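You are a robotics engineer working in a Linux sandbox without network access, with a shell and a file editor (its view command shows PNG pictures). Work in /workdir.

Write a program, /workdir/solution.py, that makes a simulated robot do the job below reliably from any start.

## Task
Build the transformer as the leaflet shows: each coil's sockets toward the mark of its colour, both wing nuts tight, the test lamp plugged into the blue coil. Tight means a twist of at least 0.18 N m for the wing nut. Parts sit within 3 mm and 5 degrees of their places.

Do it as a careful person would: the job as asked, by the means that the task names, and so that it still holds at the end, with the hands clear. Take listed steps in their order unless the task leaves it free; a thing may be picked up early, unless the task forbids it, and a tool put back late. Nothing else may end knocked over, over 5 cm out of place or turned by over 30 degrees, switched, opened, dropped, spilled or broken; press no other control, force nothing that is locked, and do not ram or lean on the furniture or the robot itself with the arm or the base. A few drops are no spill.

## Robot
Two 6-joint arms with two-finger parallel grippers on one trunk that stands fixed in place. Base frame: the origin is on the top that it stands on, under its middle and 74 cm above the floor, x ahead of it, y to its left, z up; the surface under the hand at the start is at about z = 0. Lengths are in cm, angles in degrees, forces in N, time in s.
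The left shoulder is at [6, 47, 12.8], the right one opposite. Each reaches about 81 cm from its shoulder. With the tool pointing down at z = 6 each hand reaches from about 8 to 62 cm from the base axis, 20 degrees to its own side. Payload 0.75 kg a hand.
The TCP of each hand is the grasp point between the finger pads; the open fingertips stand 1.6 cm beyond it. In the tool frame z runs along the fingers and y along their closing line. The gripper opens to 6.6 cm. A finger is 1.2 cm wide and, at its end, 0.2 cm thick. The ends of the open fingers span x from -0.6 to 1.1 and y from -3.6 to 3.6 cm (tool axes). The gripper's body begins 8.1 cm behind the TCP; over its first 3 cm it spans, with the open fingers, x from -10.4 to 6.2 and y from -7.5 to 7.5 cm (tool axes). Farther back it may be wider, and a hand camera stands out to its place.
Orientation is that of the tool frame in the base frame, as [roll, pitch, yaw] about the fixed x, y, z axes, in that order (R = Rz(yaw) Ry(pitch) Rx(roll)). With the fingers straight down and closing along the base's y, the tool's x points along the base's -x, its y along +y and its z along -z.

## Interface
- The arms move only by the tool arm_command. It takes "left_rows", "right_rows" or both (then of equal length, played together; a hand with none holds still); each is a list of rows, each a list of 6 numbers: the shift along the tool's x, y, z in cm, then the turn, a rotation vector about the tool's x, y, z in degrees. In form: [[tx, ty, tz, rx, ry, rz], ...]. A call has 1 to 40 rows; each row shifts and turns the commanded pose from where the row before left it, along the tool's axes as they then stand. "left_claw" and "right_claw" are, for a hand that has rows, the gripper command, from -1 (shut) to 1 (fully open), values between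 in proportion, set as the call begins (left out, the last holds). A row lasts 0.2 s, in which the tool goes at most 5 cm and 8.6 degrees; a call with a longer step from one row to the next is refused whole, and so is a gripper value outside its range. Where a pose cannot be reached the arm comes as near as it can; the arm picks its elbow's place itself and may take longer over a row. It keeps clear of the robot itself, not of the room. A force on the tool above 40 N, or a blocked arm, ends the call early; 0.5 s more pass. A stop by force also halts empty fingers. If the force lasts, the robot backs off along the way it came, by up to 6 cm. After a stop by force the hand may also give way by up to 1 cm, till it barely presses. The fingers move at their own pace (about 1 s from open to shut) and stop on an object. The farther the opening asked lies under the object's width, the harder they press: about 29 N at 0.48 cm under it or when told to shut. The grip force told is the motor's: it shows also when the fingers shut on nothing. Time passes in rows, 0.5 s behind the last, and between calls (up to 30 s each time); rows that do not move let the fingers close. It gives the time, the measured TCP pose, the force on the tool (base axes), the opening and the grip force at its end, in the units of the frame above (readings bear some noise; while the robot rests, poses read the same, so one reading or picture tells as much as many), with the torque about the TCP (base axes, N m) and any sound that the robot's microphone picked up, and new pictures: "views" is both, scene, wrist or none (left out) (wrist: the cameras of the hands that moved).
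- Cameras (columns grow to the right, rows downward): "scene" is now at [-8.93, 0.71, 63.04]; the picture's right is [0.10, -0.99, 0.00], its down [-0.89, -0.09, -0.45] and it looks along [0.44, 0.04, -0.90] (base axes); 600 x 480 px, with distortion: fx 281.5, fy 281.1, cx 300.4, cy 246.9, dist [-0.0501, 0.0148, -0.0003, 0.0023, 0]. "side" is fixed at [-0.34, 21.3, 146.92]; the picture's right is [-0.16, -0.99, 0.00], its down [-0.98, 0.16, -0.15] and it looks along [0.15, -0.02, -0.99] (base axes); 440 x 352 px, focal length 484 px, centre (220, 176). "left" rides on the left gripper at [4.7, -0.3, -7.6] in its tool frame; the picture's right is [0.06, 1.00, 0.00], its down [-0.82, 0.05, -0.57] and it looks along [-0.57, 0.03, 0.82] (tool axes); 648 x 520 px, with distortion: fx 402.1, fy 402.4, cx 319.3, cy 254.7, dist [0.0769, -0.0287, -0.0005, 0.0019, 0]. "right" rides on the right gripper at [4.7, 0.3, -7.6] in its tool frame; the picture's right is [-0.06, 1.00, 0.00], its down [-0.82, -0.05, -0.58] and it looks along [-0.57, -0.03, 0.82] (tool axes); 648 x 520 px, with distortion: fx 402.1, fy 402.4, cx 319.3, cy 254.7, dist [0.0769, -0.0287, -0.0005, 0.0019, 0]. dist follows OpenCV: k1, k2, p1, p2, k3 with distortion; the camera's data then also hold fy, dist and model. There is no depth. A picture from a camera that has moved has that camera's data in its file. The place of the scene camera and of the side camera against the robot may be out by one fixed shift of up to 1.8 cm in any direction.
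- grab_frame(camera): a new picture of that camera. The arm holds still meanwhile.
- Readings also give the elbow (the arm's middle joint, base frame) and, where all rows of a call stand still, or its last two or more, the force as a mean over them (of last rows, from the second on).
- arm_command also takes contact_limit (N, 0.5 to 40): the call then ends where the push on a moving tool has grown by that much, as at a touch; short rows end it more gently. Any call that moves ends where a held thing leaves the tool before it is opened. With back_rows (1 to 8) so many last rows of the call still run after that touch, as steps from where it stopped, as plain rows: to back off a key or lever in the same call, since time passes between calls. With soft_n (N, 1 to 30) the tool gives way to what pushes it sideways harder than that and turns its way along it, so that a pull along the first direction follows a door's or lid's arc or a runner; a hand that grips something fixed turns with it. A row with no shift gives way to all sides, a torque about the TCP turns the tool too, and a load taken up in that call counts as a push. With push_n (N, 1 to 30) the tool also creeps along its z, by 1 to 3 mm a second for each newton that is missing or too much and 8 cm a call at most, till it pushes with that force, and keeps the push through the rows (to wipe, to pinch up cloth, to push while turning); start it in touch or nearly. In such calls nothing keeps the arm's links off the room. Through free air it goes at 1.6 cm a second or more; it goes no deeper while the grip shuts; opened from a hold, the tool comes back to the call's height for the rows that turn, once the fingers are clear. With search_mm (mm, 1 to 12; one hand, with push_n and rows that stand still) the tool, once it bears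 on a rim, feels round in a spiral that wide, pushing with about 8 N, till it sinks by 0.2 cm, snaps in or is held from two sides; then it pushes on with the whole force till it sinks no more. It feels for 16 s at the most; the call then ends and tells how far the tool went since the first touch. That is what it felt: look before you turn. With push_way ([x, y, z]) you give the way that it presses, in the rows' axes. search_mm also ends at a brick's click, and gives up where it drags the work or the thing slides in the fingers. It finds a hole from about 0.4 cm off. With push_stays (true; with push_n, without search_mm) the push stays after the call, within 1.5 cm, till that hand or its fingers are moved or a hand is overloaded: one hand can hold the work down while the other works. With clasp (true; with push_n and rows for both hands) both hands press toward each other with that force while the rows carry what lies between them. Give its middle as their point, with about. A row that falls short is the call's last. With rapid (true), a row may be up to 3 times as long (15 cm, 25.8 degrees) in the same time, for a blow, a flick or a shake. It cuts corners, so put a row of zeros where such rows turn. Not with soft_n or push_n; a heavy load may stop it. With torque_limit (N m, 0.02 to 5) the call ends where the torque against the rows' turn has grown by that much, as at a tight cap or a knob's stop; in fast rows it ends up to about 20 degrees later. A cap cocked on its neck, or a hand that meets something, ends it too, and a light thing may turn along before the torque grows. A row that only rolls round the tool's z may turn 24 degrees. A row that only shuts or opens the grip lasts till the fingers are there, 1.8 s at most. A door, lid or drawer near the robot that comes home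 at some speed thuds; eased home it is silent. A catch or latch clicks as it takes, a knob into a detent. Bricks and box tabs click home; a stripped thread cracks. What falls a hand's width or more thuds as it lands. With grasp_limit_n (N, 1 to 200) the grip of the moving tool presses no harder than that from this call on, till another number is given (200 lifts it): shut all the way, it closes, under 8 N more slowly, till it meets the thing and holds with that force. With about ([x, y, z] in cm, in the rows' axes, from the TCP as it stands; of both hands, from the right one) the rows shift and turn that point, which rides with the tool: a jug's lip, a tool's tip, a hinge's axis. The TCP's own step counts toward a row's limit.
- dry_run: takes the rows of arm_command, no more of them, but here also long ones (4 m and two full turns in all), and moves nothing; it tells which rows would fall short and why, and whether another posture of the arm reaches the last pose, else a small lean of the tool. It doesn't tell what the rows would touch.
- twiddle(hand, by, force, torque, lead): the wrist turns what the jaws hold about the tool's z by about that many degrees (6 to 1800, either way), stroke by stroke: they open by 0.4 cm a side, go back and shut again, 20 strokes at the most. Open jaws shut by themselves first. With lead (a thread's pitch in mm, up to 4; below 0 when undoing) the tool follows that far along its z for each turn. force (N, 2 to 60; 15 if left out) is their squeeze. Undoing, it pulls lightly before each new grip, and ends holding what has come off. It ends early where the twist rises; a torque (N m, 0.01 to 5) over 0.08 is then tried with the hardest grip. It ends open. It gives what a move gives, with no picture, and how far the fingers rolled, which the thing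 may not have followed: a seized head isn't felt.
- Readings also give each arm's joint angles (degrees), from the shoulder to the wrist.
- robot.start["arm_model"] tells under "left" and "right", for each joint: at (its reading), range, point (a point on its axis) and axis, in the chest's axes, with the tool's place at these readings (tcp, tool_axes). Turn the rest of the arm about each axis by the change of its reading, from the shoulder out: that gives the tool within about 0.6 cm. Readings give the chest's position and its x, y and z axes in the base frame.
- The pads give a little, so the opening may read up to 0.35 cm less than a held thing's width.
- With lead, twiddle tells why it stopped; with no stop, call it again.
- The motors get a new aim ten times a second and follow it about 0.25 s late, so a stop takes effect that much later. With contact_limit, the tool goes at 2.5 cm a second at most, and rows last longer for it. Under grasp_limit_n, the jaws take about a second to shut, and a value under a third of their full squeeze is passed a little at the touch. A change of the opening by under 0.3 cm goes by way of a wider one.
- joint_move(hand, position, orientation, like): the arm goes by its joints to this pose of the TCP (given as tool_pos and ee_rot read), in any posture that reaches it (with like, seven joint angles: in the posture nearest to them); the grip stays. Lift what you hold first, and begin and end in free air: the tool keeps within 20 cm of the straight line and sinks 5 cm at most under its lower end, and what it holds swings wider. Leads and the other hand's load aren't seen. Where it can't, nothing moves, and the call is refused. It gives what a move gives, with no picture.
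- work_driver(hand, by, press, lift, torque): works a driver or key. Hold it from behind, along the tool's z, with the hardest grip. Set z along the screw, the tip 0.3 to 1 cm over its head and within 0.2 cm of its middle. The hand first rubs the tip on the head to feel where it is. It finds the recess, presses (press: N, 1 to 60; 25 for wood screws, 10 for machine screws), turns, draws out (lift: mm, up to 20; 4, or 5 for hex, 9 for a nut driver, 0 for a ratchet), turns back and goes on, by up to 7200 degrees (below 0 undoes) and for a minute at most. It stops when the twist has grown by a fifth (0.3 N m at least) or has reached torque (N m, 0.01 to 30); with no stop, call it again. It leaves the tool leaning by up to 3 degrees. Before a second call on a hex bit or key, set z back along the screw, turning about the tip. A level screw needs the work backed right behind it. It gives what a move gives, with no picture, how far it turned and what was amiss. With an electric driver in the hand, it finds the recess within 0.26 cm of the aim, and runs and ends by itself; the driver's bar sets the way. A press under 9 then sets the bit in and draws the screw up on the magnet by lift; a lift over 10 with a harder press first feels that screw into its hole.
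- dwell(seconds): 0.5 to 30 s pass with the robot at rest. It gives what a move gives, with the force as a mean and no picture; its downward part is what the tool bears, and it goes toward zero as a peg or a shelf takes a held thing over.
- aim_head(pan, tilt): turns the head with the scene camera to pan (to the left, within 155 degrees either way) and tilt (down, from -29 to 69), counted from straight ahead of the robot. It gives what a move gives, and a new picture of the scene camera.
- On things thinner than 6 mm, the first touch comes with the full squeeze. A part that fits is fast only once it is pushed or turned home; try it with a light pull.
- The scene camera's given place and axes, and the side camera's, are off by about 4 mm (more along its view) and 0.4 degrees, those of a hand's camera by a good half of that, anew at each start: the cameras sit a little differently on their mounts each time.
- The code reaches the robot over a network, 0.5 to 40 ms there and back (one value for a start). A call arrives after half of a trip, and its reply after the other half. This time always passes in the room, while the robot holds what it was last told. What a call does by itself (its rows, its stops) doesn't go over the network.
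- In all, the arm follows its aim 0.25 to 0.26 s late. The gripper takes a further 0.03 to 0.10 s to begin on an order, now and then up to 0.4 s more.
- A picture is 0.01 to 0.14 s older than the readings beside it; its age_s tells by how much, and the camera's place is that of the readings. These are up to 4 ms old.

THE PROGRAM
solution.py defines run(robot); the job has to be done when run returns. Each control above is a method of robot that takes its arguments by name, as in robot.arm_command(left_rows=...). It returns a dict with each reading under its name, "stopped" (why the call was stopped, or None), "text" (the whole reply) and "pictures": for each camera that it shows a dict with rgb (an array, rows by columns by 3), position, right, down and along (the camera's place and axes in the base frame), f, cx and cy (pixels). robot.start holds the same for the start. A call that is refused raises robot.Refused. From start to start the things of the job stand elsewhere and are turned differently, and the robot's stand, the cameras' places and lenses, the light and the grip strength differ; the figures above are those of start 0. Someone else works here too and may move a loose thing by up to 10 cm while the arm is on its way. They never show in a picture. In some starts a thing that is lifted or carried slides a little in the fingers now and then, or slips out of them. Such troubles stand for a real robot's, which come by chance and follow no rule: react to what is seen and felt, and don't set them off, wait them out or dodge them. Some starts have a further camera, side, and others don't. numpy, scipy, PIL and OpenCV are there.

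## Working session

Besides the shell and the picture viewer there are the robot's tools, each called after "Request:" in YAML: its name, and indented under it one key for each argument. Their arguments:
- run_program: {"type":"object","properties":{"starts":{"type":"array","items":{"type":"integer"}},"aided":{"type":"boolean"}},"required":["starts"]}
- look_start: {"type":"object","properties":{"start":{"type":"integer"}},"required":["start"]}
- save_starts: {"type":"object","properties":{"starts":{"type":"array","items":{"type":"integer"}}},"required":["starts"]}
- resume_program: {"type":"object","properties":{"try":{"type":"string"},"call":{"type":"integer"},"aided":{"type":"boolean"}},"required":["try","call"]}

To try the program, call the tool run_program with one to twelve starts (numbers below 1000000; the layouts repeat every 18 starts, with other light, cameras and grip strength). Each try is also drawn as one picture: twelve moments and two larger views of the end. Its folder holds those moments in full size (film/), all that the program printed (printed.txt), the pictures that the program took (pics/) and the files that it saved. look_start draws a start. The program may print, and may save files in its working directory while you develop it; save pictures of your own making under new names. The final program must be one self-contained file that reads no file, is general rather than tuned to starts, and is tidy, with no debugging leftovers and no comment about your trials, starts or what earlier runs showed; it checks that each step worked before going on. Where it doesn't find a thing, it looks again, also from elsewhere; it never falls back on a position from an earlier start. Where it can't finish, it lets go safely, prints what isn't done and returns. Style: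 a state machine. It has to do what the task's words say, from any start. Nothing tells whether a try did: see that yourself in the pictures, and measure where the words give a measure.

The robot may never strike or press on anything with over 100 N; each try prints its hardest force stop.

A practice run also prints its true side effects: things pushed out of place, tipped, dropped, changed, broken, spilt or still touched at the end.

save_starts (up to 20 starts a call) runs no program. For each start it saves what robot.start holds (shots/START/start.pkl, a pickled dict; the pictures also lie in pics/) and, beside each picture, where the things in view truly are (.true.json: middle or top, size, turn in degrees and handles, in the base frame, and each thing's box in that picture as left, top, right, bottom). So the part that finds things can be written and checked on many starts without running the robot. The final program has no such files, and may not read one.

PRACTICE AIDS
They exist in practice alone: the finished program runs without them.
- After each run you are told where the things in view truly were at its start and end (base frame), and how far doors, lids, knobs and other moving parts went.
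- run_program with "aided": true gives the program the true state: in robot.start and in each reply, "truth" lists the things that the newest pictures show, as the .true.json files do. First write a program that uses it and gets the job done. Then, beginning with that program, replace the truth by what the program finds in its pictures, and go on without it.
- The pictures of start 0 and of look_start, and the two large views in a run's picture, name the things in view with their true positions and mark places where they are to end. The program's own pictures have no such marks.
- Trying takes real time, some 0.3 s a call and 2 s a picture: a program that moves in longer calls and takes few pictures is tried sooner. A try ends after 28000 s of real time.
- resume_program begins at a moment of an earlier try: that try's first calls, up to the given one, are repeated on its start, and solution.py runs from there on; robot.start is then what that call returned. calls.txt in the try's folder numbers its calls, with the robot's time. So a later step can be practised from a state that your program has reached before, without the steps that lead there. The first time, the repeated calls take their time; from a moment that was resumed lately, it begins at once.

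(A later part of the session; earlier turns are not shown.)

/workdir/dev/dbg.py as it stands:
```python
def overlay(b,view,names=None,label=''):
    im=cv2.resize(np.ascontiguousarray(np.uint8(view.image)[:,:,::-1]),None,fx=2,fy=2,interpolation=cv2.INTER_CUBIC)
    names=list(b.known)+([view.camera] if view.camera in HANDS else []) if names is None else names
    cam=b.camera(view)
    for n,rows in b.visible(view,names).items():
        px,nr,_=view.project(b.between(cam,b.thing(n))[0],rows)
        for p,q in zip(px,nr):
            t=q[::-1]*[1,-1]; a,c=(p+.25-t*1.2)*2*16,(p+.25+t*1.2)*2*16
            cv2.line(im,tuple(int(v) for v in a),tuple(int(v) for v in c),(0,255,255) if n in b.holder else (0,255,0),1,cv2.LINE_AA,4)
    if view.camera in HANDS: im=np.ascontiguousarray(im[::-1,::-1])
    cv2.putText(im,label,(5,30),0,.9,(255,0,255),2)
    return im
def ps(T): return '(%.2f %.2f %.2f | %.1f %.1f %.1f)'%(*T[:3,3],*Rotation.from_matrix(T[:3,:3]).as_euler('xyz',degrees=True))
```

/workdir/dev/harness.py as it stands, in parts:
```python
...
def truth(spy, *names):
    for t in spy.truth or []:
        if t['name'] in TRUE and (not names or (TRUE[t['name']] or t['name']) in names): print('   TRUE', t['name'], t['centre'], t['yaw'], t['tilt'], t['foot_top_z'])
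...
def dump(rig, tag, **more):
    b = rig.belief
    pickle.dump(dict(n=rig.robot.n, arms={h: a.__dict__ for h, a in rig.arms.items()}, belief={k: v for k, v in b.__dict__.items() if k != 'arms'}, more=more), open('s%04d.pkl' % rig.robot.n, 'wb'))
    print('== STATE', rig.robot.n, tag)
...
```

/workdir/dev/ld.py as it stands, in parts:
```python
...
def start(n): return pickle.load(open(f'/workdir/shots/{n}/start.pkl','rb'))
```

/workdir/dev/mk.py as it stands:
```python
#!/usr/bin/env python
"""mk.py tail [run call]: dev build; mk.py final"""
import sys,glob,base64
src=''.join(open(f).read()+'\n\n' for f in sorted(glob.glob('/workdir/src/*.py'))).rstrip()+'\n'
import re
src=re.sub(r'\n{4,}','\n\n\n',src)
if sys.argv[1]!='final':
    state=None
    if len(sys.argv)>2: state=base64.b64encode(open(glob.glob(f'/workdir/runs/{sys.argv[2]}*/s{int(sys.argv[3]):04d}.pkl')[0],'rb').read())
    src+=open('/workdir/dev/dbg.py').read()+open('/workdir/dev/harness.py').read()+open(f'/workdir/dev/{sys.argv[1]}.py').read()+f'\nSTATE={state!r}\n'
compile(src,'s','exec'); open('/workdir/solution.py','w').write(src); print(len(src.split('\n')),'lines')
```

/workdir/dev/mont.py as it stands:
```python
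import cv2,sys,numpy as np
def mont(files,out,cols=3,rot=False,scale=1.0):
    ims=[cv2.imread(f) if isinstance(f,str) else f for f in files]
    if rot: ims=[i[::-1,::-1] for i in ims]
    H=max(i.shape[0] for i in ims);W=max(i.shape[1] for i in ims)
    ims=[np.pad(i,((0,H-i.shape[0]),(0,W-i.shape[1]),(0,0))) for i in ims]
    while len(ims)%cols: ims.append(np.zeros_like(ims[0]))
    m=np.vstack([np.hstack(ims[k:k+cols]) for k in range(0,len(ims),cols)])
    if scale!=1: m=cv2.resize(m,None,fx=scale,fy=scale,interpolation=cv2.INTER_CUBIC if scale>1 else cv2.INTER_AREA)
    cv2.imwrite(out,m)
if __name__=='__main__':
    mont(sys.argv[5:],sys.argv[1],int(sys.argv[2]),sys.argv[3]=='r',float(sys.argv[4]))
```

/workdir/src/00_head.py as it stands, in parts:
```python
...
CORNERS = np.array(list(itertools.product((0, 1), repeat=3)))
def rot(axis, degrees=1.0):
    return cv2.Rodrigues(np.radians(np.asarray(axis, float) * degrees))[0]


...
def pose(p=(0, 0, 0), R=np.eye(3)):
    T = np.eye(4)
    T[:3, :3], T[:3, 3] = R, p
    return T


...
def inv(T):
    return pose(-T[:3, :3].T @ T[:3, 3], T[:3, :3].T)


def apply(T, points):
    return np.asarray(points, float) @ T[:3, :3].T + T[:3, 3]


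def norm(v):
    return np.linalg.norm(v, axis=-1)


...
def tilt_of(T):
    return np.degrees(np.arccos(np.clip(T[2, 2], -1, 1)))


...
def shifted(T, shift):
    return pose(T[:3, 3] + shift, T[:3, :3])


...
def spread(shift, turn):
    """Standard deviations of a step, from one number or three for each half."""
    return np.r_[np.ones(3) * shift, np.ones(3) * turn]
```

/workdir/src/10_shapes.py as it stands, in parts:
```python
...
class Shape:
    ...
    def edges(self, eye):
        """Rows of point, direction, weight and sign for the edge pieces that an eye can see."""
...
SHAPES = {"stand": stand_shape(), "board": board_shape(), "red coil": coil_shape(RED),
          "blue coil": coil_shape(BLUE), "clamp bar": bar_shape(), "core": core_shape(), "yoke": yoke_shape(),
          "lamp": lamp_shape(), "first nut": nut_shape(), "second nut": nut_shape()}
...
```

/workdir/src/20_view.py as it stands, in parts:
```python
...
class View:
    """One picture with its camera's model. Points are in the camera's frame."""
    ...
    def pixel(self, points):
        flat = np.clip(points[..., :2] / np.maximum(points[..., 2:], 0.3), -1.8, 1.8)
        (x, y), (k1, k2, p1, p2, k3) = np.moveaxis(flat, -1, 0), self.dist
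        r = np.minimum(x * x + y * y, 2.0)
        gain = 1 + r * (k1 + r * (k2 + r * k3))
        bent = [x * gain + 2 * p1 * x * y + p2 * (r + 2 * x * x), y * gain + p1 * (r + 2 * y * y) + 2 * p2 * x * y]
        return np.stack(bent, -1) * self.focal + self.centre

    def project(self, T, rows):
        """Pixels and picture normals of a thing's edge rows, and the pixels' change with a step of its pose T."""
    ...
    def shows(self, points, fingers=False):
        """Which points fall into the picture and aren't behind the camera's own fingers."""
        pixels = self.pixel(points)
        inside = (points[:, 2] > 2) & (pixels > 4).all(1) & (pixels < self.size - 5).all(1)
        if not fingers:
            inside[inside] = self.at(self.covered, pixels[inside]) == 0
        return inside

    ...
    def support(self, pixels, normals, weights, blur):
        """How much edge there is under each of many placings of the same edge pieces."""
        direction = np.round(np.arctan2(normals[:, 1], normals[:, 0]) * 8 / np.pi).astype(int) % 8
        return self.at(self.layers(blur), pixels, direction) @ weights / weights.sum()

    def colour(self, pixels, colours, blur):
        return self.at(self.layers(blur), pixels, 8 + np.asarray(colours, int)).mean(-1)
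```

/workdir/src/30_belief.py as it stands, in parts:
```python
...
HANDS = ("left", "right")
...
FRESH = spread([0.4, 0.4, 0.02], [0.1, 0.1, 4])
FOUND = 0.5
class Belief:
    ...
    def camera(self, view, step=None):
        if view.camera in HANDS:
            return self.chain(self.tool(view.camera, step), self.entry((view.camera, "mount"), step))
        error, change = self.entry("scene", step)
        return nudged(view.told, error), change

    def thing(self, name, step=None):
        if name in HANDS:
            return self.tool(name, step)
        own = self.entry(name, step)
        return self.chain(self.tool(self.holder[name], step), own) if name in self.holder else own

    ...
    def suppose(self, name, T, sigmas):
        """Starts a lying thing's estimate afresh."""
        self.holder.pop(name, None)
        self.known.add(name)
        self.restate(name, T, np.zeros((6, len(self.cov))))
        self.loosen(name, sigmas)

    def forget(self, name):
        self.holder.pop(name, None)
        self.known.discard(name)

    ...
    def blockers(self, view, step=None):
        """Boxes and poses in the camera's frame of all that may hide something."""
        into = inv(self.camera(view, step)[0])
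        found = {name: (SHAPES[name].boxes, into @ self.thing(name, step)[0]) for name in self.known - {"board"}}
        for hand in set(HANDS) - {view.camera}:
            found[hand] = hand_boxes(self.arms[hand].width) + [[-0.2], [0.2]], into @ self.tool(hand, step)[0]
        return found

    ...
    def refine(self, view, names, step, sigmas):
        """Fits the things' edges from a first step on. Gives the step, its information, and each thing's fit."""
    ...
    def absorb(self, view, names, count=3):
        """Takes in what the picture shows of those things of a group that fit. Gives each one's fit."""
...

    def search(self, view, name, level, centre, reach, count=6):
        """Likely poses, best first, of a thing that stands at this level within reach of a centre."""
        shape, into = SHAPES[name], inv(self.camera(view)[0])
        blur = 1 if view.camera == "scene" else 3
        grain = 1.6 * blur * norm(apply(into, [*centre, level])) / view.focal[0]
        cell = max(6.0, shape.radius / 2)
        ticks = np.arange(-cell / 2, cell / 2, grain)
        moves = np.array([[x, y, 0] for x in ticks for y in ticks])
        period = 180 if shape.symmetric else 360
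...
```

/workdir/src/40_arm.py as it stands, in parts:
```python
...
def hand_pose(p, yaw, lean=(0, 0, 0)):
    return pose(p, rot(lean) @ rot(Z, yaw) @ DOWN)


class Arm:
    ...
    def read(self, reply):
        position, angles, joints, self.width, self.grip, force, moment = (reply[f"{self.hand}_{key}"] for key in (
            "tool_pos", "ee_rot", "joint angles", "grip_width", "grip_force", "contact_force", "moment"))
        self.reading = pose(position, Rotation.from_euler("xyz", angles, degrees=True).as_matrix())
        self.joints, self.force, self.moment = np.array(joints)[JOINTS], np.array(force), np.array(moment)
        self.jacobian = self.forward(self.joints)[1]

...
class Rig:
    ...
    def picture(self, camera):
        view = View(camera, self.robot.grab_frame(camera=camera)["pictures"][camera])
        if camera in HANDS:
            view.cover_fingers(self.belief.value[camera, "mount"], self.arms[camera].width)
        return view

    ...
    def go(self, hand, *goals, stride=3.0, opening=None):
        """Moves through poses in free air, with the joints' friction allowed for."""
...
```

Request:
resume_program:
  try: "011_start2"
  call: 187
  aided: true

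```text
start 2: the program ran to its end; ended at 367 s after 92 calls; force stops 0; side effects: tf nut r is still touched; picture: runs/012_start2/film.png
truly, at the start (base frame, cm): iron core middle [35.6, 19.5, 4.6], turned -90.0 degrees; red coil middle [24.5, 22.8, 3.1], turned -82.0 degrees; blue coil middle [24.8, 14.1, 3.1], turned -96.0 degrees; iron yoke middle [38.4, -27.5, 2.0], turned -4.0 degrees; clamp bar middle [29.8, -22.5, 2.2], turned -90.0 degrees; wing nut middle [20.9, -16.0, 2.0], turned -160.0 degrees; wing nut middle [23.3, -21.2, 2.0], turned -160.0 degrees; test lamp middle [22.1, -27.5, 3.8], turned -90.0 degrees; core stand middle [25.3, -2.0, 7.2], turned -90.0 degrees; grey work board middle [30.6, -2.0, 1.3], turned -90.0 degrees; red patch lead middle [37.0, 38.0, 0.2]; red banana plug middle [22.0, 36.0, 0.6], turned 94.0 degrees; knurled nut middle [21.9, -44.5, 1.7], turned 180.0 degrees; red banana plug middle [22.0, 40.0, 0.6], turned 117.0 degrees; transformer leaflet middle [60.6, 36.5, 13.3], turned -90.0 degrees; yellow banana plug middle [22.0, 42.4, 0.6], turned -95.0 degrees
truly, at the end (base frame, cm): iron core middle [26.6, -2.1, 6.4], turned 90.0 degrees; red coil middle [25.2, 1.6, 6.9], turned -88.0 degrees; blue coil middle [25.3, -5.9, 6.9], turned -90.0 degrees; iron yoke middle [26.6, -2.1, 10.4], turned 90.0 degrees; clamp bar middle [26.5, -2.2, 11.8], turned 90.0 degrees; wing nut middle [20.9, -16.0, 2.0], turned -160.0 degrees; wing nut middle [26.6, -9.9, 13.2], turned -154.0 degrees; test lamp middle [22.1, -27.5, 3.8], turned -90.0 degrees; core stand middle [25.3, -2.1, 7.2], turned -90.0 degrees; grey work board middle [30.6, -2.0, 1.3], turned -90.0 degrees; red banana plug middle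 [22.0, 36.0, 0.6], turned 94.0 degrees; red banana plug middle [22.0, 40.0, 0.6], turned 117.0 degrees; red patch lead middle [37.0, 38.0, 0.2]; yellow banana plug middle [22.0, 42.4, 0.6], turned -95.0 degrees; yellow banana plug middle [22.0, 46.4, 0.6], turned 91.0 degrees; yellow patch lead middle [37.0, 44.4, 0.2]
), (-127.0, [12.2, 14.2])]
  #263 352s arm_com r p[27.04, -10.33, 14.08] F[1.1, -0.3, 0.6] M[-0.04, 0.25, 0.43] w1.41 g29  
j6 43.5 [-0.04, 0.25, 0.43] 1.41 [(-160.0, [1.0, 3.0]), (-129.0, [12.2, 14.2])]
  #264 354s arm_com r p[27.04, -10.33, 14.08] F[0.8, -0.3, 0.0] M[0.23, 0.12, 0.49] w1.41 g30  
j6 46.5 [0.23, 0.12, 0.49] 1.41 [(-160.0, [1.0, 3.0]), (-132.0, [12.2, 14.2])]
  #265 355s arm_com r p[27.04, -10.33, 14.08] F[0.7, -0.3, -0.2] M[0.02, 0.23, 0.52] w1.41 g30  
j6 48.8 [0.02, 0.23, 0.52] 1.41 [(-160.0, [1.0, 3.0]), (-134.0, [12.2, 14.2])]
  #266 356s arm_com r p[27.03, -10.33, 14.08] F[2.2, 0.8, 2.5] M[0.02, 0.25, 0.53] w1.41 g30  
j6 51.8 [0.02, 0.25, 0.53] 1.41 [(-160.0, [1.0, 3.0]), (-136.0, [12.2, 14.2])]
  #268 357s arm_com r p[27.03, -10.33, 14.08] F[0.8, -0.1, -0.5] M[0.06, 0.22, 0.58] w1.41 g30  
j6 54.5 [0.06, 0.22, 0.58] 1.41 [(-160.0, [1.0, 3.0]), (-139.0, [12.2, 14.2])]
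  #269 358s arm_com r p[27.03, -10.33, 14.08] F[0.6, -0.6, -0.8] M[0.03, 0.3, 0.68] w1.43 g30  
j6 57.2 [0.03, 0.3, 0.68] 1.43 [(-160.0, [1.0, 3.0]), (-141.0, [12.2, 14.2])]
  #270 359s arm_com r p[27.03, -10.33, 14.08] F[1.3, -1.1, -1.0] M[0.12, 0.26, 0.71] w1.43 g30  
j6 59.8 [0.12, 0.26, 0.71] 1.43 [(-160.0, [1.0, 3.0]), (-144.0, [12.2, 14.2])]
  #271 360s arm_com r p[27.02, -10.33, 14.09] F[0.9, -1.2, -0.3] M[0.16, 0.27, 0.78] w1.43 g30  
j6 62.6 [0.16, 0.27, 0.78] 1.43 [(-160.0, [1.0, 3.0]), (-146.0, [12.2, 14.2])]
  #273 362s arm_com r p[27.02, -10.33, 14.09] F[1.2, -0.7, 0.9] M[0.09, 0.31, 0.78] w1.44 g30  
j6 65.1 [0.09, 0.31, 0.78] 1.44 [(-160.0, [1.0, 3.0]), (-149.0, [12.2, 14.2])]
  #274 363s arm_com r p[27.02, -10.32, 14.09] F[0.9, -0.9, 0.4] M[-0.02, 0.32, 0.84] w1.46 g30  
j6 67.9 [-0.02, 0.32, 0.84] 1.46 [(-160.0, [1.0, 3.0]), (-151.0, [12.2, 14.2])]
  #275 364s arm_com r p[27.06, -10.34, 14.09] F[1.2, -1.0, 0.5] M[0.3, 0.04, 0.54] w1.54 g30  
j6 73.3 [0.3, 0.04, 0.54] 1.54 [(-160.0, [1.0, 3.0]), (-153.0, [12.2, 14.2])]
  #276 365s arm_com r p[27.09, -10.37, 14.09] F[1.0, -1.4, 1.8] M[0.16, -0.06, 0.55] w1.58 g30  
j6 75.7 [0.16, -0.06, 0.55] 1.58 [(-160.0, [1.0, 3.0]), (-154.0, [12.2, 14.2])]
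  #278 366s arm_com r p[27.14, -10.42, 14.07] F[1.4, 0.2, 1.6] M[0.21, 0.11, 0.53] w1.64 g30  
j6 79.0 [0.21, 0.11, 0.53] 1.64 [(-160.0, [1.0, 3.0]), (-154.0, [12.2, 14.2])]
  #279 367s arm_com r p[27.15, -10.43, 14.07] F[3.1, -0.1, 2.6] M[0.06, -0.01, 0.79] w1.65 g30  
j6 80.4 [0.06, -0.01, 0.79] 1.65 [(-160.0, [1.0, 3.0]), (-154.0, [12.2, 14.2])]
cpu 4.019071151
```

```bash
cd /workdir; d=$(ls -d runs/* | tail -1); cut -c1-230 $d/printed.txt | grep -v "TRUE wing nut \[20"
```

```text
  #188 look right stand 0.81/59 board 0.77/40 red coil 0.79/25 blue coil 0.80/57 clamp bar 0.61/70 second nut 0.67/70
0 (0.01 -0.03 0.63 | -0.0 -0.1 -108.1) tool (0.15 -0.09 1.87 | 179.2 -0.8 -2.4)
   TRUE wing nut [26.6, -9.8, 13.7] -19.0 0 [12.7, 14.7]
  #189 225s arm_com r p[27.0, -10.41, 14.68] F[2.2, 4.9, -0.9] M[-0.16, 0.03, -0.01] w4.40 g0  
  #190 226s arm_com r p[26.99, -10.43, 14.71] F[1.1, 2.1, -1.7] M[0.07, -0.02, 0.03] w4.40 g0  
  #191 227s arm_com r p[27.02, -10.42, 14.72] F[-0.7, -1.4, -3.6] M[0.13, -0.11, 0.01] w4.40 g0  
   tool (0.09 -0.03 1.95 | 178.3 0.3 26.9)
  #192 228s arm_com r p[27.16, -10.65, 14.77] F[0.1, -1.5, 0.1] M[-0.11, 0.03, -0.01] w1.39 g30  
  #193 233s arm_com r p[27.05, -10.0, 14.72] F[1.5, 3.0, -8.1] M[0.31, -0.19, 0.05] w1.39 g30  
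turned 179.5
  #194 237s arm_com r p[27.09, -10.36, 14.82] F[0.7, 0.9, -0.8] M[-0.07, 0.11, -0.05] w4.40 g0  
  #195 look right stand 0.79/91 board 0.65/39 red coil 0.79/112 blue coil 0.86/80 clamp bar 0.62/81 yoke 0.65/25 second nut 0.52/76
1 (0.01 -0.04 0.62 | 0.2 -0.1 73.0) tool (0.02 0.01 2.05 | 178.5 0.1 -154.9)
   TRUE wing nut [26.6, -9.8, 13.7] 120.0 0 [12.7, 14.7]
  #196 238s arm_com r p[27.03, -10.52, 14.91] F[-4.0, -6.6, -1.9] M[0.13, -0.05, 0.0] w4.40 g0  
  #197 239s arm_com r p[27.1, -10.34, 14.92] F[-0.8, -3.1, 0.0] M[-0.05, 0.09, -0.01] w4.40 g0  
  #198 240s arm_com r p[27.02, -10.33, 14.78] F[-3.6, -4.6, -0.9] M[0.06, -0.12, 0.06] w4.40 g0  
   tool (0.02 0.08 2.01 | 178.8 -0.6 -170.9)
  #199 241s arm_com r p[27.12, -10.33, 14.75] F[-1.5, -3.2, 2.5] M[0.07, -0.05, 0.0] w1.40 g30  
  #200 245s arm_com r p[27.11, -10.32, 14.71] F[-0.9, -1.7, 2.9] M[-0.02, 0.02, 0.05] w1.39 g30  
turned 179.70000000000002
  #201 248s arm_com r p[27.09, -10.32, 14.7] F[-1.8, -2.7, -0.9] M[-0.11, 0.02, -0.03] w4.40 g0  
  #202 look right stand 0.79/60 board 0.74/41 red coil 0.84/84 blue coil 0.81/48 clamp bar 0.66/83 second nut 0.47/76
2 (0.01 -0.04 0.57 | 0.1 -0.1 -106.7) tool (-0.04 0.00 2.03 | 178.4 -0.3 8.5)
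   TRUE wing nut [26.6, -9.8, 13.6] -74.0 0 [12.6, 14.6]
  #203 250s arm_com r p[27.11, -10.33, 14.7] F[-2.3, -4.6, -1.6] M[0.19, -0.01, -0.01] w4.40 g0  
  #204 251s arm_com r p[27.1, -10.11, 14.85] F[5.0, 7.9, -0.3] M[-0.11, -0.01, -0.01] w4.40 g0  
  #205 252s arm_com r p[27.39, -10.39, 14.73] F[4.2, 7.0, 1.5] M[-0.02, 0.12, 0.01] w4.40 g0  
   tool (-0.05 0.31 2.05 | 179.4 0.2 2.8)
  #206 254s arm_com r p[27.08, -10.3, 14.65] F[1.5, 5.8, 0.0] M[-0.08, 0.06, 0.01] w1.41 g30  
  #207 257s arm_com r p[27.07, -10.31, 14.61] F[-1.6, 0.4, -2.4] M[0.14, -0.21, 0.09] w1.40 g30  
turned 179.5
  #208 261s arm_com r p[27.25, -10.41, 14.65] F[2.3, 3.5, -0.7] M[0.03, 0.06, -0.01] w4.40 g0  
  #209 look right stand 0.78/57 board 0.75/41 red coil 0.79/42 blue coil 0.78/46 clamp bar 0.68/83 second nut 0.45/70
3 (0.01 -0.05 0.52 | 0.2 -0.1 73.8) tool (-0.01 -0.17 2.02 | 179.8 -0.1 -177.6)
   TRUE wing nut [26.6, -9.8, 13.6] 102.0 0 [12.6, 14.6]
  #210 262s arm_com r p[27.05, -10.32, 14.66] F[0.3, 0.7, -1.8] M[0.06, -0.15, 0.04] w4.40 g0  
   tool (0.02 0.05 2.03 | 179.2 0.1 -177.8)
  #211 264s arm_com r p[27.1, -10.34, 14.66] F[0.1, 0.6, 0.2] M[0.01, -0.07, 0.04] w1.39 g30  
  #212 267s arm_com r p[27.1, -10.34, 14.63] F[2.8, 4.8, 0.0] M[-0.06, 0.03, 0.05] w1.39 g30  
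turned 179.70000000000002
  #213 271s arm_com r p[27.07, -10.39, 14.64] F[1.5, 3.1, -0.6] M[0.02, 0.09, -0.02] w4.40 g0  
  #214 look right stand 0.78/60 board 0.76/39 red coil 0.74/44 blue coil 0.79/50 clamp bar 0.69/81 second nut 0.45/71
4 (0.01 -0.05 0.47 | 0.1 -0.1 -105.9) tool (0.02 0.01 2.06 | 178.6 0.5 1.2)
   TRUE wing nut [26.6, -9.8, 13.5] -80.0 0 [12.5, 14.5]
   tool (0.02 0.01 2.06 | 178.6 0.5 1.2)
  #215 273s arm_com r p[27.08, -10.38, 14.64] F[3.5, 5.7, 2.3] M[-0.07, 0.12, 0.01] w1.39 g29  
  #216 276s arm_com r p[27.11, -10.31, 14.61] F[3.4, 4.9, -1.1] M[-0.07, 0.04, 0.01] w1.39 g30  
turned 179.5
  #217 280s arm_com r p[27.03, -10.49, 14.64] F[0.4, -0.7, -1.2] M[0.01, 0.04, -0.03] w4.40 g0  
  #218 look right stand 0.80/59 board 0.77/40 red coil 0.75/44 blue coil 0.78/51 clamp bar 0.68/80 second nut 0.46/71
5 (0.01 -0.05 0.42 | 0.3 -0.1 74.6) tool (-0.12 0.03 2.14 | 178.8 0.0 -179.2)
   TRUE wing nut [26.6, -9.8, 13.5] 100.0 0 [12.5, 14.5]
  #219 281s arm_com r p[27.21, -10.41, 14.61] F[0.7, 0.4, 1.6] M[0.02, 0.05, -0.01] w4.40 g0  
  #220 282s arm_com r p[27.06, -10.48, 14.3] F[-1.6, -3.3, 0.1] M[0.05, -0.08, -0.01] w4.40 g0  
  #221 283s arm_com r p[27.02, -10.45, 14.79] F[2.7, 5.2, -0.8] M[-0.15, -0.02, 0.01] w4.40 g0  
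   tool (-0.08 0.05 2.28 | 179.0 0.5 -179.6)
  #222 284s arm_com r p[27.06, -10.47, 14.8] F[2.3, 4.2, -0.1] M[-0.09, 0.12, 0.01] w1.39 g30  
  #223 289s arm_com r p[27.09, -10.29, 14.8] F[0.6, 2.2, -4.3] M[0.15, -0.11, 0.04] w1.39 g30  
turned 179.8
  #224 293s arm_com r p[27.07, -10.41, 14.89] F[2.5, 3.2, -1.6] M[0.1, -0.04, -0.03] w4.38 g0  
  #225 look right stand 0.82/60 board 0.77/40 red coil 0.75/43 blue coil 0.79/58 clamp bar 0.69/77 second nut 0.47/70
6 (0.01 -0.05 0.36 | 0.1 -0.1 -105.1) tool (0.03 0.01 2.41 | 178.7 1.1 -0.0)
   TRUE wing nut [26.6, -9.9, 13.4] -81.0 0 [12.4, 14.4]
  #226 294s arm_com r p[27.05, -10.42, 14.6] F[0.5, 0.3, 3.0] M[-0.12, 0.12, 0.03] w4.38 g0  
   tool (0.05 -0.02 2.10 | -180.0 0.5 0.4)
  #227 296s arm_com r p[27.07, -10.41, 14.55] F[0.0, 0.8, 6.1] M[-0.09, 0.0, 0.02] w1.39 g30  
  #228 300s arm_com r p[27.07, -10.3, 14.49] F[0.4, -0.5, 3.9] M[0.13, 0.05, 0.02] w1.39 g30  
turned 180.1
  #229 303s arm_com r p[26.95, -10.43, 14.19] F[-0.3, 0.5, 0.5] M[-0.1, 0.0, -0.01] w4.40 g0  
  #230 look right stand 0.84/57 board 0.77/40 red coil 0.72/45 blue coil 0.76/39 clamp bar 0.66/69 second nut 0.47/81
7 (0.01 -0.05 0.32 | 0.3 -0.1 74.8) tool (-0.08 0.11 1.73 | -179.7 -0.3 -179.5)
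   TRUE wing nut [26.6, -9.9, 13.4] 99.0 0 [12.4, 14.4]
  #231 304s arm_com r p[27.04, -10.16, 14.66] F[3.4, 6.0, -0.7] M[-0.11, 0.11, 0.01] w4.40 g0  
  #232 305s arm_com r p[27.18, -10.22, 14.39] F[0.0, -0.2, 2.6] M[-0.02, -0.01, 0.02] w4.40 g0  
  #233 306s arm_com r p[27.13, -10.32, 14.32] F[0.7, 0.6, 2.0] M[0.1, -0.1, -0.01] w4.40 g0  
   tool (0.07 -0.04 1.87 | -179.2 0.6 -179.7)
  #234 308s arm_com r p[27.05, -10.38, 14.19] F[1.7, 3.0, 2.2] M[-0.1, 0.02, -0.03] w1.39 g30  
  #235 312s arm_com r p[27.06, -10.34, 14.15] F[0.3, -0.4, -0.6] M[0.1, -0.17, 0.11] w1.39 g30  
turned 179.5
  #236 316s arm_com r p[27.08, -10.47, 14.15] F[-0.6, -1.4, -0.2] M[0.14, -0.12, -0.02] w4.40 g0  
  #237 look right stand 0.81/59 board 0.77/41 red coil 0.72/43 blue coil 0.76/41 clamp bar 0.67/73 core 0.73/6 second nut 0.41/81
8 (0.01 -0.05 0.27 | 0.1 -0.1 -104.7) tool (0.09 0.04 1.75 | -179.9 0.5 -0.4)
   TRUE wing nut [26.6, -9.9, 13.3] -81.0 0 [12.3, 14.3]
  #238 317s arm_com r p[27.07, -10.52, 14.16] F[-2.9, -5.3, -1.0] M[0.1, -0.14, 0.0] w4.40 g0  
  #239 318s arm_com r p[27.03, -10.58, 14.29] F[-3.1, -6.2, -2.2] M[0.12, -0.1, -0.01] w4.40 g0  
  #240 319s arm_com r p[26.94, -10.5, 14.2] F[-4.1, -6.4, -1.2] M[-0.07, -0.01, -0.03] w4.40 g0  
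   tool (0.15 -0.09 1.80 | 179.9 -0.2 0.1)
  #241 320s arm_com r p[27.04, -10.47, 14.15] F[-0.6, -5.1, -0.3] M[0.13, -0.11, 0.02] w1.39 g30  
  #242 324s arm_com r p[27.1, -10.23, 14.11] F[0.1, -0.5, 0.8] M[0.2, -0.04, 0.03] w1.39 g30  
turned 179.6
  #243 328s arm_com r p[27.03, -10.32, 14.12] F[0.3, -1.0, -0.1] M[0.04, 0.04, -0.02] w4.38 g0  
  #244 look right stand 0.81/57 board 0.77/40 red coil 0.73/44 blue coil 0.75/43 clamp bar 0.71/70 core 0.74/6 second nut 0.39/71
9 (0.01 -0.05 0.22 | 0.2 -0.1 75.7) tool (0.05 0.06 1.75 | -179.6 -0.3 179.5)
   TRUE wing nut [26.6, -9.9, 13.3] 99.0 0 [12.3, 14.3]
   tool (0.05 0.06 1.75 | -179.6 -0.3 179.5)
  #245 330s arm_com r p[27.06, -10.33, 14.12] F[-0.9, -0.8, 0.3] M[0.06, -0.11, 0.05] w1.39 g30  
  #246 333s arm_com r p[27.06, -10.33, 14.07] F[0.3, 0.0, 0.7] M[-0.05, -0.02, 0.02] w1.39 g30  
turned 179.4
  #247 337s arm_com r p[27.01, -10.24, 14.02] F[2.1, 3.2, 1.8] M[-0.11, 0.14, -0.04] w4.38 g0  
  #248 look right stand 0.82/57 board 0.77/39 red coil 0.72/44 blue coil 0.75/47 clamp bar 0.70/70 core 0.73/6 second nut 0.35/70
10 (0.01 -0.05 0.16 | 0.1 -0.1 -103.8) tool (-0.13 -0.09 1.71 | 180.0 0.1 -1.1)
   TRUE wing nut [26.6, -9.9, 13.2] -81.0 0 [12.2, 14.2]
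  #249 338s arm_com r p[26.96, -10.36, 14.48] F[0.5, 2.3, -3.0] M[0.12, -0.02, -0.03] w4.38 g0  
  #250 339s arm_com r p[27.12, -10.38, 14.1] F[-2.4, -4.2, -1.2] M[0.07, 0.02, 0.01] w4.38 g0  
   tool (-0.01 0.05 1.78 | -179.6 -0.2 0.4)
  #251 340s arm_com r p[27.07, -10.36, 14.06] F[-3.7, -6.6, -0.1] M[0.19, 0.03, -0.01] w1.39 g29  
  #252 342s arm_com r p[27.05, -10.32, 14.08] F[-1.3, -0.1, -1.0] M[0.14, -0.06, -0.13] w1.39 g30 stopped in row 4 (right hand): the torque grew by the amount asked; the commanded pose is now the measured one ['stopped in row 4 (r
turned 31.099999999999998
time_s: 342.1
left_tool_pos: [25.49, 23.52, 20.6]
left_ee_rot: [-178.0, 2.9, 112.8]
left_contact_force: [0.5, -0.5, -0.4]
left_moment: [0.02, -0.02, 0.01]
left_grip_width: 6.59
left_grip_force: 0.1
left_joint angles: [48.5, -11.4, 0.0, 106.9, 2.8, 82.5, -19.2]
left_elbow: [5.89, 47.1, 43.39]
right_tool_pos: [27.05, -10.32, 14.08]
right_ee_rot: [-176.6, -0.9, -138.4]
right_contact_force: [-1.3, -0.1, -1.0]
right_moment: [0.14, -0.06, -0.13]
right_grip_width: 1.39
right_grip_force: 29.8
right_joint angles: [61.5, 15.2, 0.0, 86.7, -2.9, 80.2, 20.4]
right_elbow: [12.49, -35.01, 40.19]
right joints allow a turn about the tool's z of: [150.0, -190.0]
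chest position: [-0.0, 0.01, 12.8]
chest axes: [[1.0, 0.0, 0.0], [0.0, 1.0, 0.0], [0.0, 0.0, 1.0]]
head pan, tilt: [-17.3, 63.9]
stopped in row 4 (right hand): the torque grew by the amount asked; the commanded pose is now the measured one
== STATE 252 stopped
  #253 343s arm_com r p[27.05, -10.33, 14.08] F[-0.9, -1.8, 0.1] M[0.24, 0.11, 0.12] w1.39 g30  
j6 21.5 [0.24, 0.11, 0.12] 1.39 [(-160.0, [1.0, 3.0]), (-113.0, [12.2, 14.2])]
  #254 344s arm_com r p[27.05, -10.33, 14.08] F[0.9, 1.0, 1.4] M[0.08, 0.02, 0.23] w1.39 g30  
j6 24.1 [0.08, 0.02, 0.23] 1.39 [(-160.0, [1.0, 3.0]), (-113.0, [12.2, 14.2])]
  #255 346s arm_com r p[27.05, -10.33, 14.08] F[1.0, 2.0, 3.7] M[-0.1, 0.2, 0.17] w1.39 g30  
j6 26.9 [-0.1, 0.2, 0.17] 1.39 [(-160.0, [1.0, 3.0]), (-116.0, [12.2, 14.2])]
  #256 347s arm_com r p[27.04, -10.33, 14.09] F[-0.1, -2.2, -5.1] M[0.15, -0.11, 0.31] w1.40 g30  
j6 29.6 [0.15, -0.11, 0.31] 1.4 [(-160.0, [1.0, 3.0]), (-118.0, [12.2, 14.2])]
  #258 348s arm_com r p[27.04, -10.33, 14.08] F[1.8, 2.2, 0.5] M[-0.08, 0.22, 0.31] w1.40 g30  
j6 32.6 [-0.08, 0.22, 0.31] 1.4 [(-160.0, [1.0, 3.0]), (-120.0, [12.2, 14.2])]
  #259 349s arm_com r p[27.05, -10.33, 14.08] F[1.0, 1.8, 2.7] M[0.0, 0.27, 0.3] w1.40 g30  
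j6 35.4 [0.0, 0.27, 0.3] 1.4 [(-160.0, [1.0, 3.0]), (-123.0, [12.2, 14.2])]
  #260 350s arm_com r p[27.05, -10.32, 14.08] F[2.7, 0.3, 1.2] M[-0.05, 0.18, 0.35] w1.40 g30  
j6 38.4 [-0.05, 0.18, 0.35] 1.4 [(-160.0, [1.0, 3.0]), (-125.0, [12.2, 14.2])]
  #261 351s arm_com r p[27.05, -10.33, 14.08] F[1.1, 0.2, 0.4] M[0.14, 0.19, 0.37] w1.40 g30  
j6 41.1 [0.14, 0.19, 0.37] 1.4 [(-160.0, [1.0, 3.0]), (-127.0, [12.2, 14.2])]
  #263 352s arm_com r p[27.04, -10.33, 14.08] F[1.1, -0.3, 0.6] M[-0.04, 0.25, 0.43] w1.41 g29  
j6 43.5 [-0.04, 0.25, 0.43] 1.41 [(-160.0, [1.0, 3.0]), (-129.0, [12.2, 14.2])]
  #264 354s arm_com r p[27.04, -10.33, 14.08] F[0.8, -0.3, 0.0] M[0.23, 0.12, 0.49] w1.41 g30  
j6 46.5 [0.23, 0.12, 0.49] 1.41 [(-160.0, [1.0, 3.0]), (-132.0, [12.2, 14.2])]
  #265 355s arm_com r p[27.04, -10.33, 14.08] F[0.7, -0.3, -0.2] M[0.02, 0.23, 0.52] w1.41 g30  
j6 48.8 [0.02, 0.23, 0.52] 1.41 [(-160.0, [1.0, 3.0]), (-134.0, [12.2, 14.2])]
  #266 356s arm_com r p[27.03, -10.33, 14.08] F[2.2, 0.8, 2.5] M[0.02, 0.25, 0.53] w1.41 g30  
j6 51.8 [0.02, 0.25, 0.53] 1.41 [(-160.0, [1.0, 3.0]), (-136.0, [12.2, 14.2])]
  #268 357s arm_com r p[27.03, -10.33, 14.08] F[0.8, -0.1, -0.5] M[0.06, 0.22, 0.58] w1.41 g30  
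j6 54.5 [0.06, 0.22, 0.58] 1.41 [(-160.0, [1.0, 3.0]), (-139.0, [12.2, 14.2])]
  #269 358s arm_com r p[27.03, -10.33, 14.08] F[0.6, -0.6, -0.8] M[0.03, 0.3, 0.68] w1.43 g30  
j6 57.2 [0.03, 0.3, 0.68] 1.43 [(-160.0, [1.0, 3.0]), (-141.0, [12.2, 14.2])]
  #270 359s arm_com r p[27.03, -10.33, 14.08] F[1.3, -1.1, -1.0] M[0.12, 0.26, 0.71] w1.43 g30  
j6 59.8 [0.12, 0.26, 0.71] 1.43 [(-160.0, [1.0, 3.0]), (-144.0, [12.2, 14.2])]
  #271 360s arm_com r p[27.02, -10.33, 14.09] F[0.9, -1.2, -0.3] M[0.16, 0.27, 0.78] w1.43 g30  
j6 62.6 [0.16, 0.27, 0.78] 1.43 [(-160.0, [1.0, 3.0]), (-146.0, [12.2, 14.2])]
  #273 362s arm_com r p[27.02, -10.33, 14.09] F[1.2, -0.7, 0.9] M[0.09, 0.31, 0.78] w1.44 g30  
j6 65.1 [0.09, 0.31, 0.78] 1.44 [(-160.0, [1.0, 3.0]), (-149.0, [12.2, 14.2])]
  #274 363s arm_com r p[27.02, -10.32, 14.09] F[0.9, -0.9, 0.4] M[-0.02, 0.32, 0.84] w1.46 g30  
j6 67.9 [-0.02, 0.32, 0.84] 1.46 [(-160.0, [1.0, 3.0]), (-151.0, [12.2, 14.2])]
  #275 364s arm_com r p[27.06, -10.34, 14.09] F[1.2, -1.0, 0.5] M[0.3, 0.04, 0.54] w1.54 g30  
j6 73.3 [0.3, 0.04, 0.54] 1.54 [(-160.0, [1.0, 3.0]), (-153.0, [12.2, 14.2])]
  #276 365s arm_com r p[27.09, -10.37, 14.09] F[1.0, -1.4, 1.8] M[0.16, -0.06, 0.55] w1.58 g30  
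j6 75.7 [0.16, -0.06, 0.55] 1.58 [(-160.0, [1.0, 3.0]), (-154.0, [12.2, 14.2])]
  #278 366s arm_com r p[27.14, -10.42, 14.07] F[1.4, 0.2, 1.6] M[0.21, 0.11, 0.53] w1.64 g30  
j6 79.0 [0.21, 0.11, 0.53] 1.64 [(-160.0, [1.0, 3.0]), (-154.0, [12.2, 14.2])]
  #279 367s arm_com r p[27.15, -10.43, 14.07] F[3.1, -0.1, 2.6] M[0.06, -0.01, 0.79] w1.65 g30  
j6 80.4 [0.06, -0.01, 0.79] 1.65 [(-160.0, [1.0, 3.0]), (-154.0, [12.2, 14.2])]
cpu 4.019071151
```

```bash
cd /workdir && ls runs/007_start2 runs/007_start2/pics | head -60; python dev/mont.py /tmp/m.jpg 2 r 1 $(ls runs/007_start2/pics/*right.png | head -2) $(ls runs/007_start2/pics/*left.png | head -2)
```

```text
runs/007_start2:
calls.txt
film
film.png
log.pkl
o0000.jpg
o0003.jpg
o0005.jpg
o0007.jpg
o0010.jpg
o0012.jpg
o0014.jpg
o0017.jpg
o0019.jpg
o0028.jpg
o0037.jpg
o0049.jpg
o0055.jpg
o0057.jpg
o0060.jpg
pics
printed.txt
s0010.pkl
s0019.pkl
s0055.pkl
s0060.pkl
solution.py

runs/007_start2/pics:
000_left.json
000_left.png
000_right.json
000_right.png
000_scene.json
000_scene.png
000_side.json
000_side.png
004_left.json
004_left.png
006_left.json
006_left.png
009_left.json
009_left.png
012_left.json
012_left.png
014_left.json
014_left.png
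017_left.json
017_left.png
020_left.json
020_left.png
023_left.json
023_left.png
033_left.json
033_left.png
044_left.json
044_left.png
058_left.json
058_left.png
065_left.json
```

View /tmp/m.jpg

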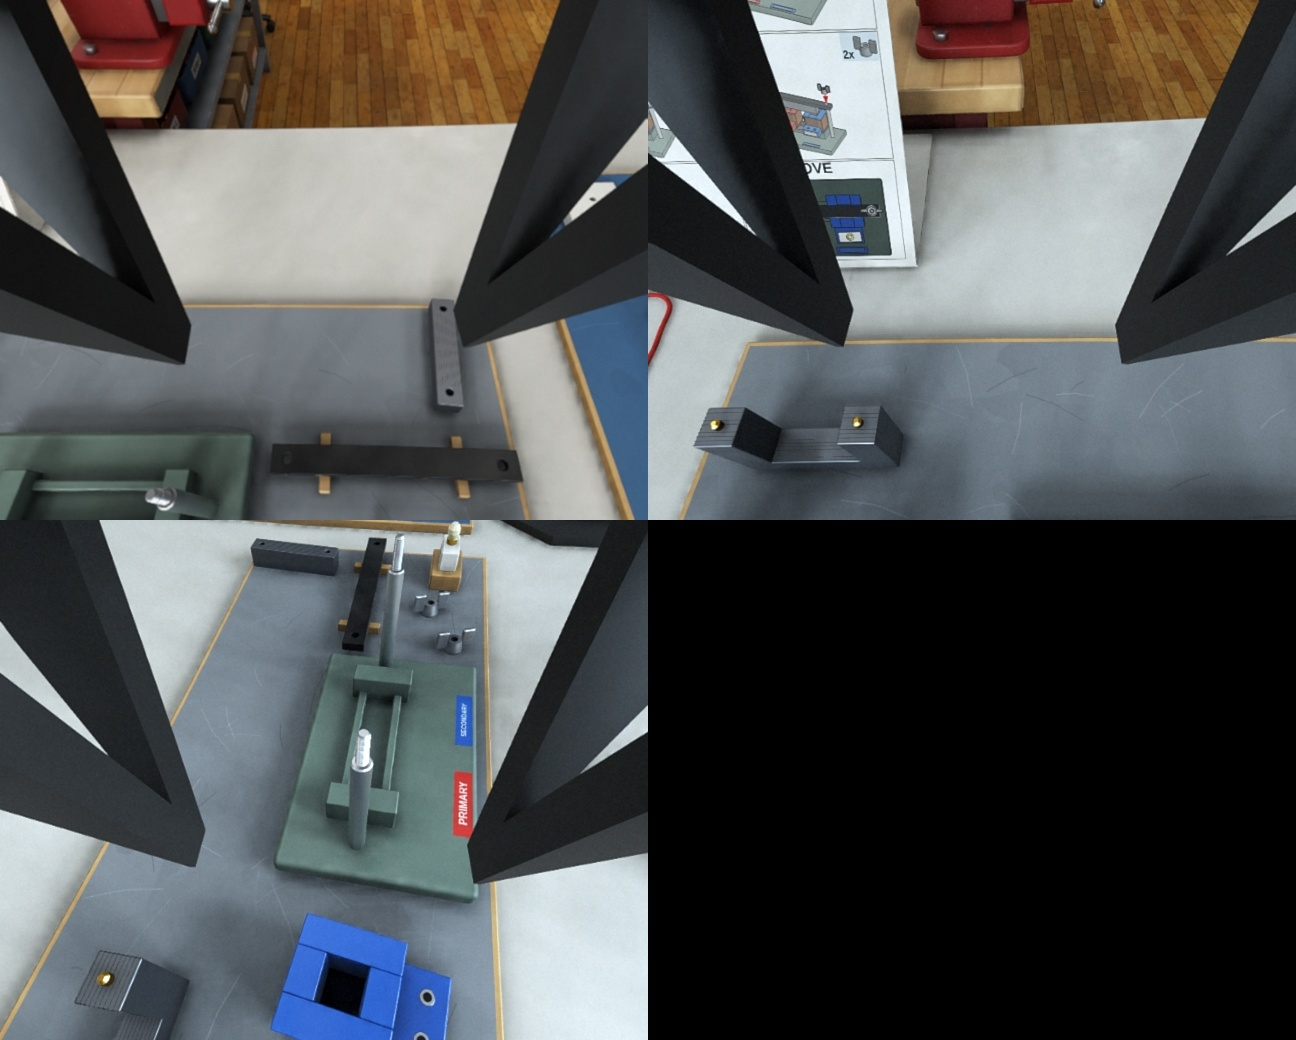

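```bash
cd /workdir && python - <<'E'
import re
def sub(f,a,b,c=1):
    s=open(f).read(); assert a in s,(f,a); open(f,'w').write(s.replace(a,b,c))
# ---- belief: discover over several views
s=open('src/30_belief.py').read()
i=s.index('    def search(self')
s=s[:i]+'''    def search(self, view, name, rest, area, count):
        """Likely poses, best first, of a thing that lies like rest, turned any way, within an area (lo, hi)."""
        shape, into, level = SHAPES[name], inv(self.camera(view)[0]), rest[2, 3]
        blur, cell = 1 if view.camera == "scene" else 3, max(6.0, shape.radius / 2)
        layers, saved = view.layers(blur), view.layers(blur).copy()
        for other, (boxes, T) in self.blockers(view).items():
            for box in boxes + [[-0.15], [0.15]] if other not in (name, "stand") else ():
                corners = apply(T, box[CORNERS, range(3)])
                if corners[:, 2].min() > 1:
                    blank = np.zeros_like(view.covered)
                    cv2.fillConvexPoly(blank, cv2.convexHull(np.int32(view.pixel(corners))), 1)
                    layers[:, blank > 0] = 0.05
        spots, found = np.c_[shape.spots[:, :3], np.tile(X, (len(shape.spots), 1))], []
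        for x, y in itertools.product(*(np.arange(lo + cell / 2, hi + cell / 2, cell) for lo, hi in zip(*area))):
            grain = 1.6 * blur * norm(apply(into, [x, y, level])) / view.focal[0]
            ticks = np.arange(-cell / 2, cell / 2, grain)
            moves = np.stack(np.meshgrid(ticks, ticks, 0), -1).reshape(-1, 3)
            if not view.shows(apply(into, [x, y, level] + moves)).any():
                continue
            period = 180 if shape.symmetric and tilt_of(rest) < 1 else 360
            for yaw in np.linspace(0, period, int(np.radians(period) * shape.radius / grain / 1.8) + 2)[:-1]:
                W = pose([x, y, 0], rot(Z, yaw)) @ rest
                rows = shape.edges(inv(into @ W)[:3, 3])
                rows = rows[::len(rows) // 90 + 1]
                pixels, normals, slopes = view.project(into @ W, np.r_[rows[:, :6], spots])
                pixels = pixels + np.tensordot(moves @ into[:3, :3].T, slopes[..., :3], (1, 2))
                score = view.support(pixels[:, :len(rows)], normals[:len(rows)], rows[:, 6], blur)
                if len(spots):
                    score *= 0.3 + 0.7 * view.colour(pixels[:, len(rows):], shape.spots[:, 3], blur)
                found.append((score.max(), grain, shifted(W, moves[score.argmax()])))
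        layers[:] = saved
        best, probes = [], shape.points[::9]
        for score, grain, T in sorted(found, key=lambda item: -item[0]):
            if all(norm(apply(T, probes) - apply(B, probes)).mean() > 3 * grain for _, B in best):
                best.append((score, T))
            if len(best) == count:
                break
        return best

    def discover(self, views, name, rests, area):
        """Looks for a thing afresh in pictures of one moment. Keeps it and tells so if it is found."""
        self.forget(name)
        rated = []
        for view, rest in itertools.product(views, rests):
            for score, T in self.search(view, name, rest, area, 4):
                self.suppose(name, T, FRESH)
                sigmas = (5, 4, 3, 2, 1.5, 1, 1) if view.camera in HANDS else (2, 1.5, 1, 1)
                step, _, fits = self.refine(view, [name], self.still, sigmas)
                fit, weight = fits.get(name, (0, 0))
                rated.append((score + fit, fit, view, self.thing(name, step)[0]))
                DEBUG("cand", name, view.camera, "%.2f %.2f %d" % (score, fit, weight), rated[-1][3])
        _, fit, view, T = max(rated, key=lambda item: item[0], default=(0, 0, None, None))
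        if fit >= FOUND:
            self.suppose(name, T, spread([1, 1, 0.02], [0.1, 0.1, 4]))
            if self.absorb(view, [name], 0).get(name, (0, 0))[0] >= FOUND:
                return True
        self.forget(name)
        return False
'''
open('src/30_belief.py','w').write(s)
sub('dev/dbg.py','def ps(T)','''def DEBUG(*a): print('    ',*[ps(v) if getattr(v,'shape',0)==(4,4) else v for v in a])
def ps(T)''')
# mk: strip DEBUG lines in the final build
sub('dev/mk.py',"if sys.argv[1]!='final':","if sys.argv[1]=='final': src=re.sub(r'(?m)^ *DEBUG\\(.*\\n','',src)\nelse:")
E
cat > dev/x6.py <<'E'
def main(rig,more):
    b=rig.belief; spy=rig.robot
    v=View('scene',spy.start['pictures']['scene'])
    print(b.discover([v],'stand',[pose([0,0,2.8])],([10,-30],[50,30])))
    s=b['stand'][:3,3]
    print(b.discover([v],'board',[pose([0,0,1])],(s[:2]-10,s[:2]+10)))
    B=b['board']
    for x,y,z in ((0,27,27),(-3,27,23),(-3,18,25),(-12,27,23),(10,27,23)):
        for h,k in (('left',1),('right',-1)):
            rig.go(h,hand_pose(B[:3,3]+[x,k*y,z-1],-90*k))
        views=[rig.picture(c) for c in ('scene','left','right')]
        pickle.dump(views,open('v%04d.pkl'%spy.n,'wb')); dump(rig,'look')
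    truth(spy)
E
python dev/mk.py x6
```

```text
1234 lines
```

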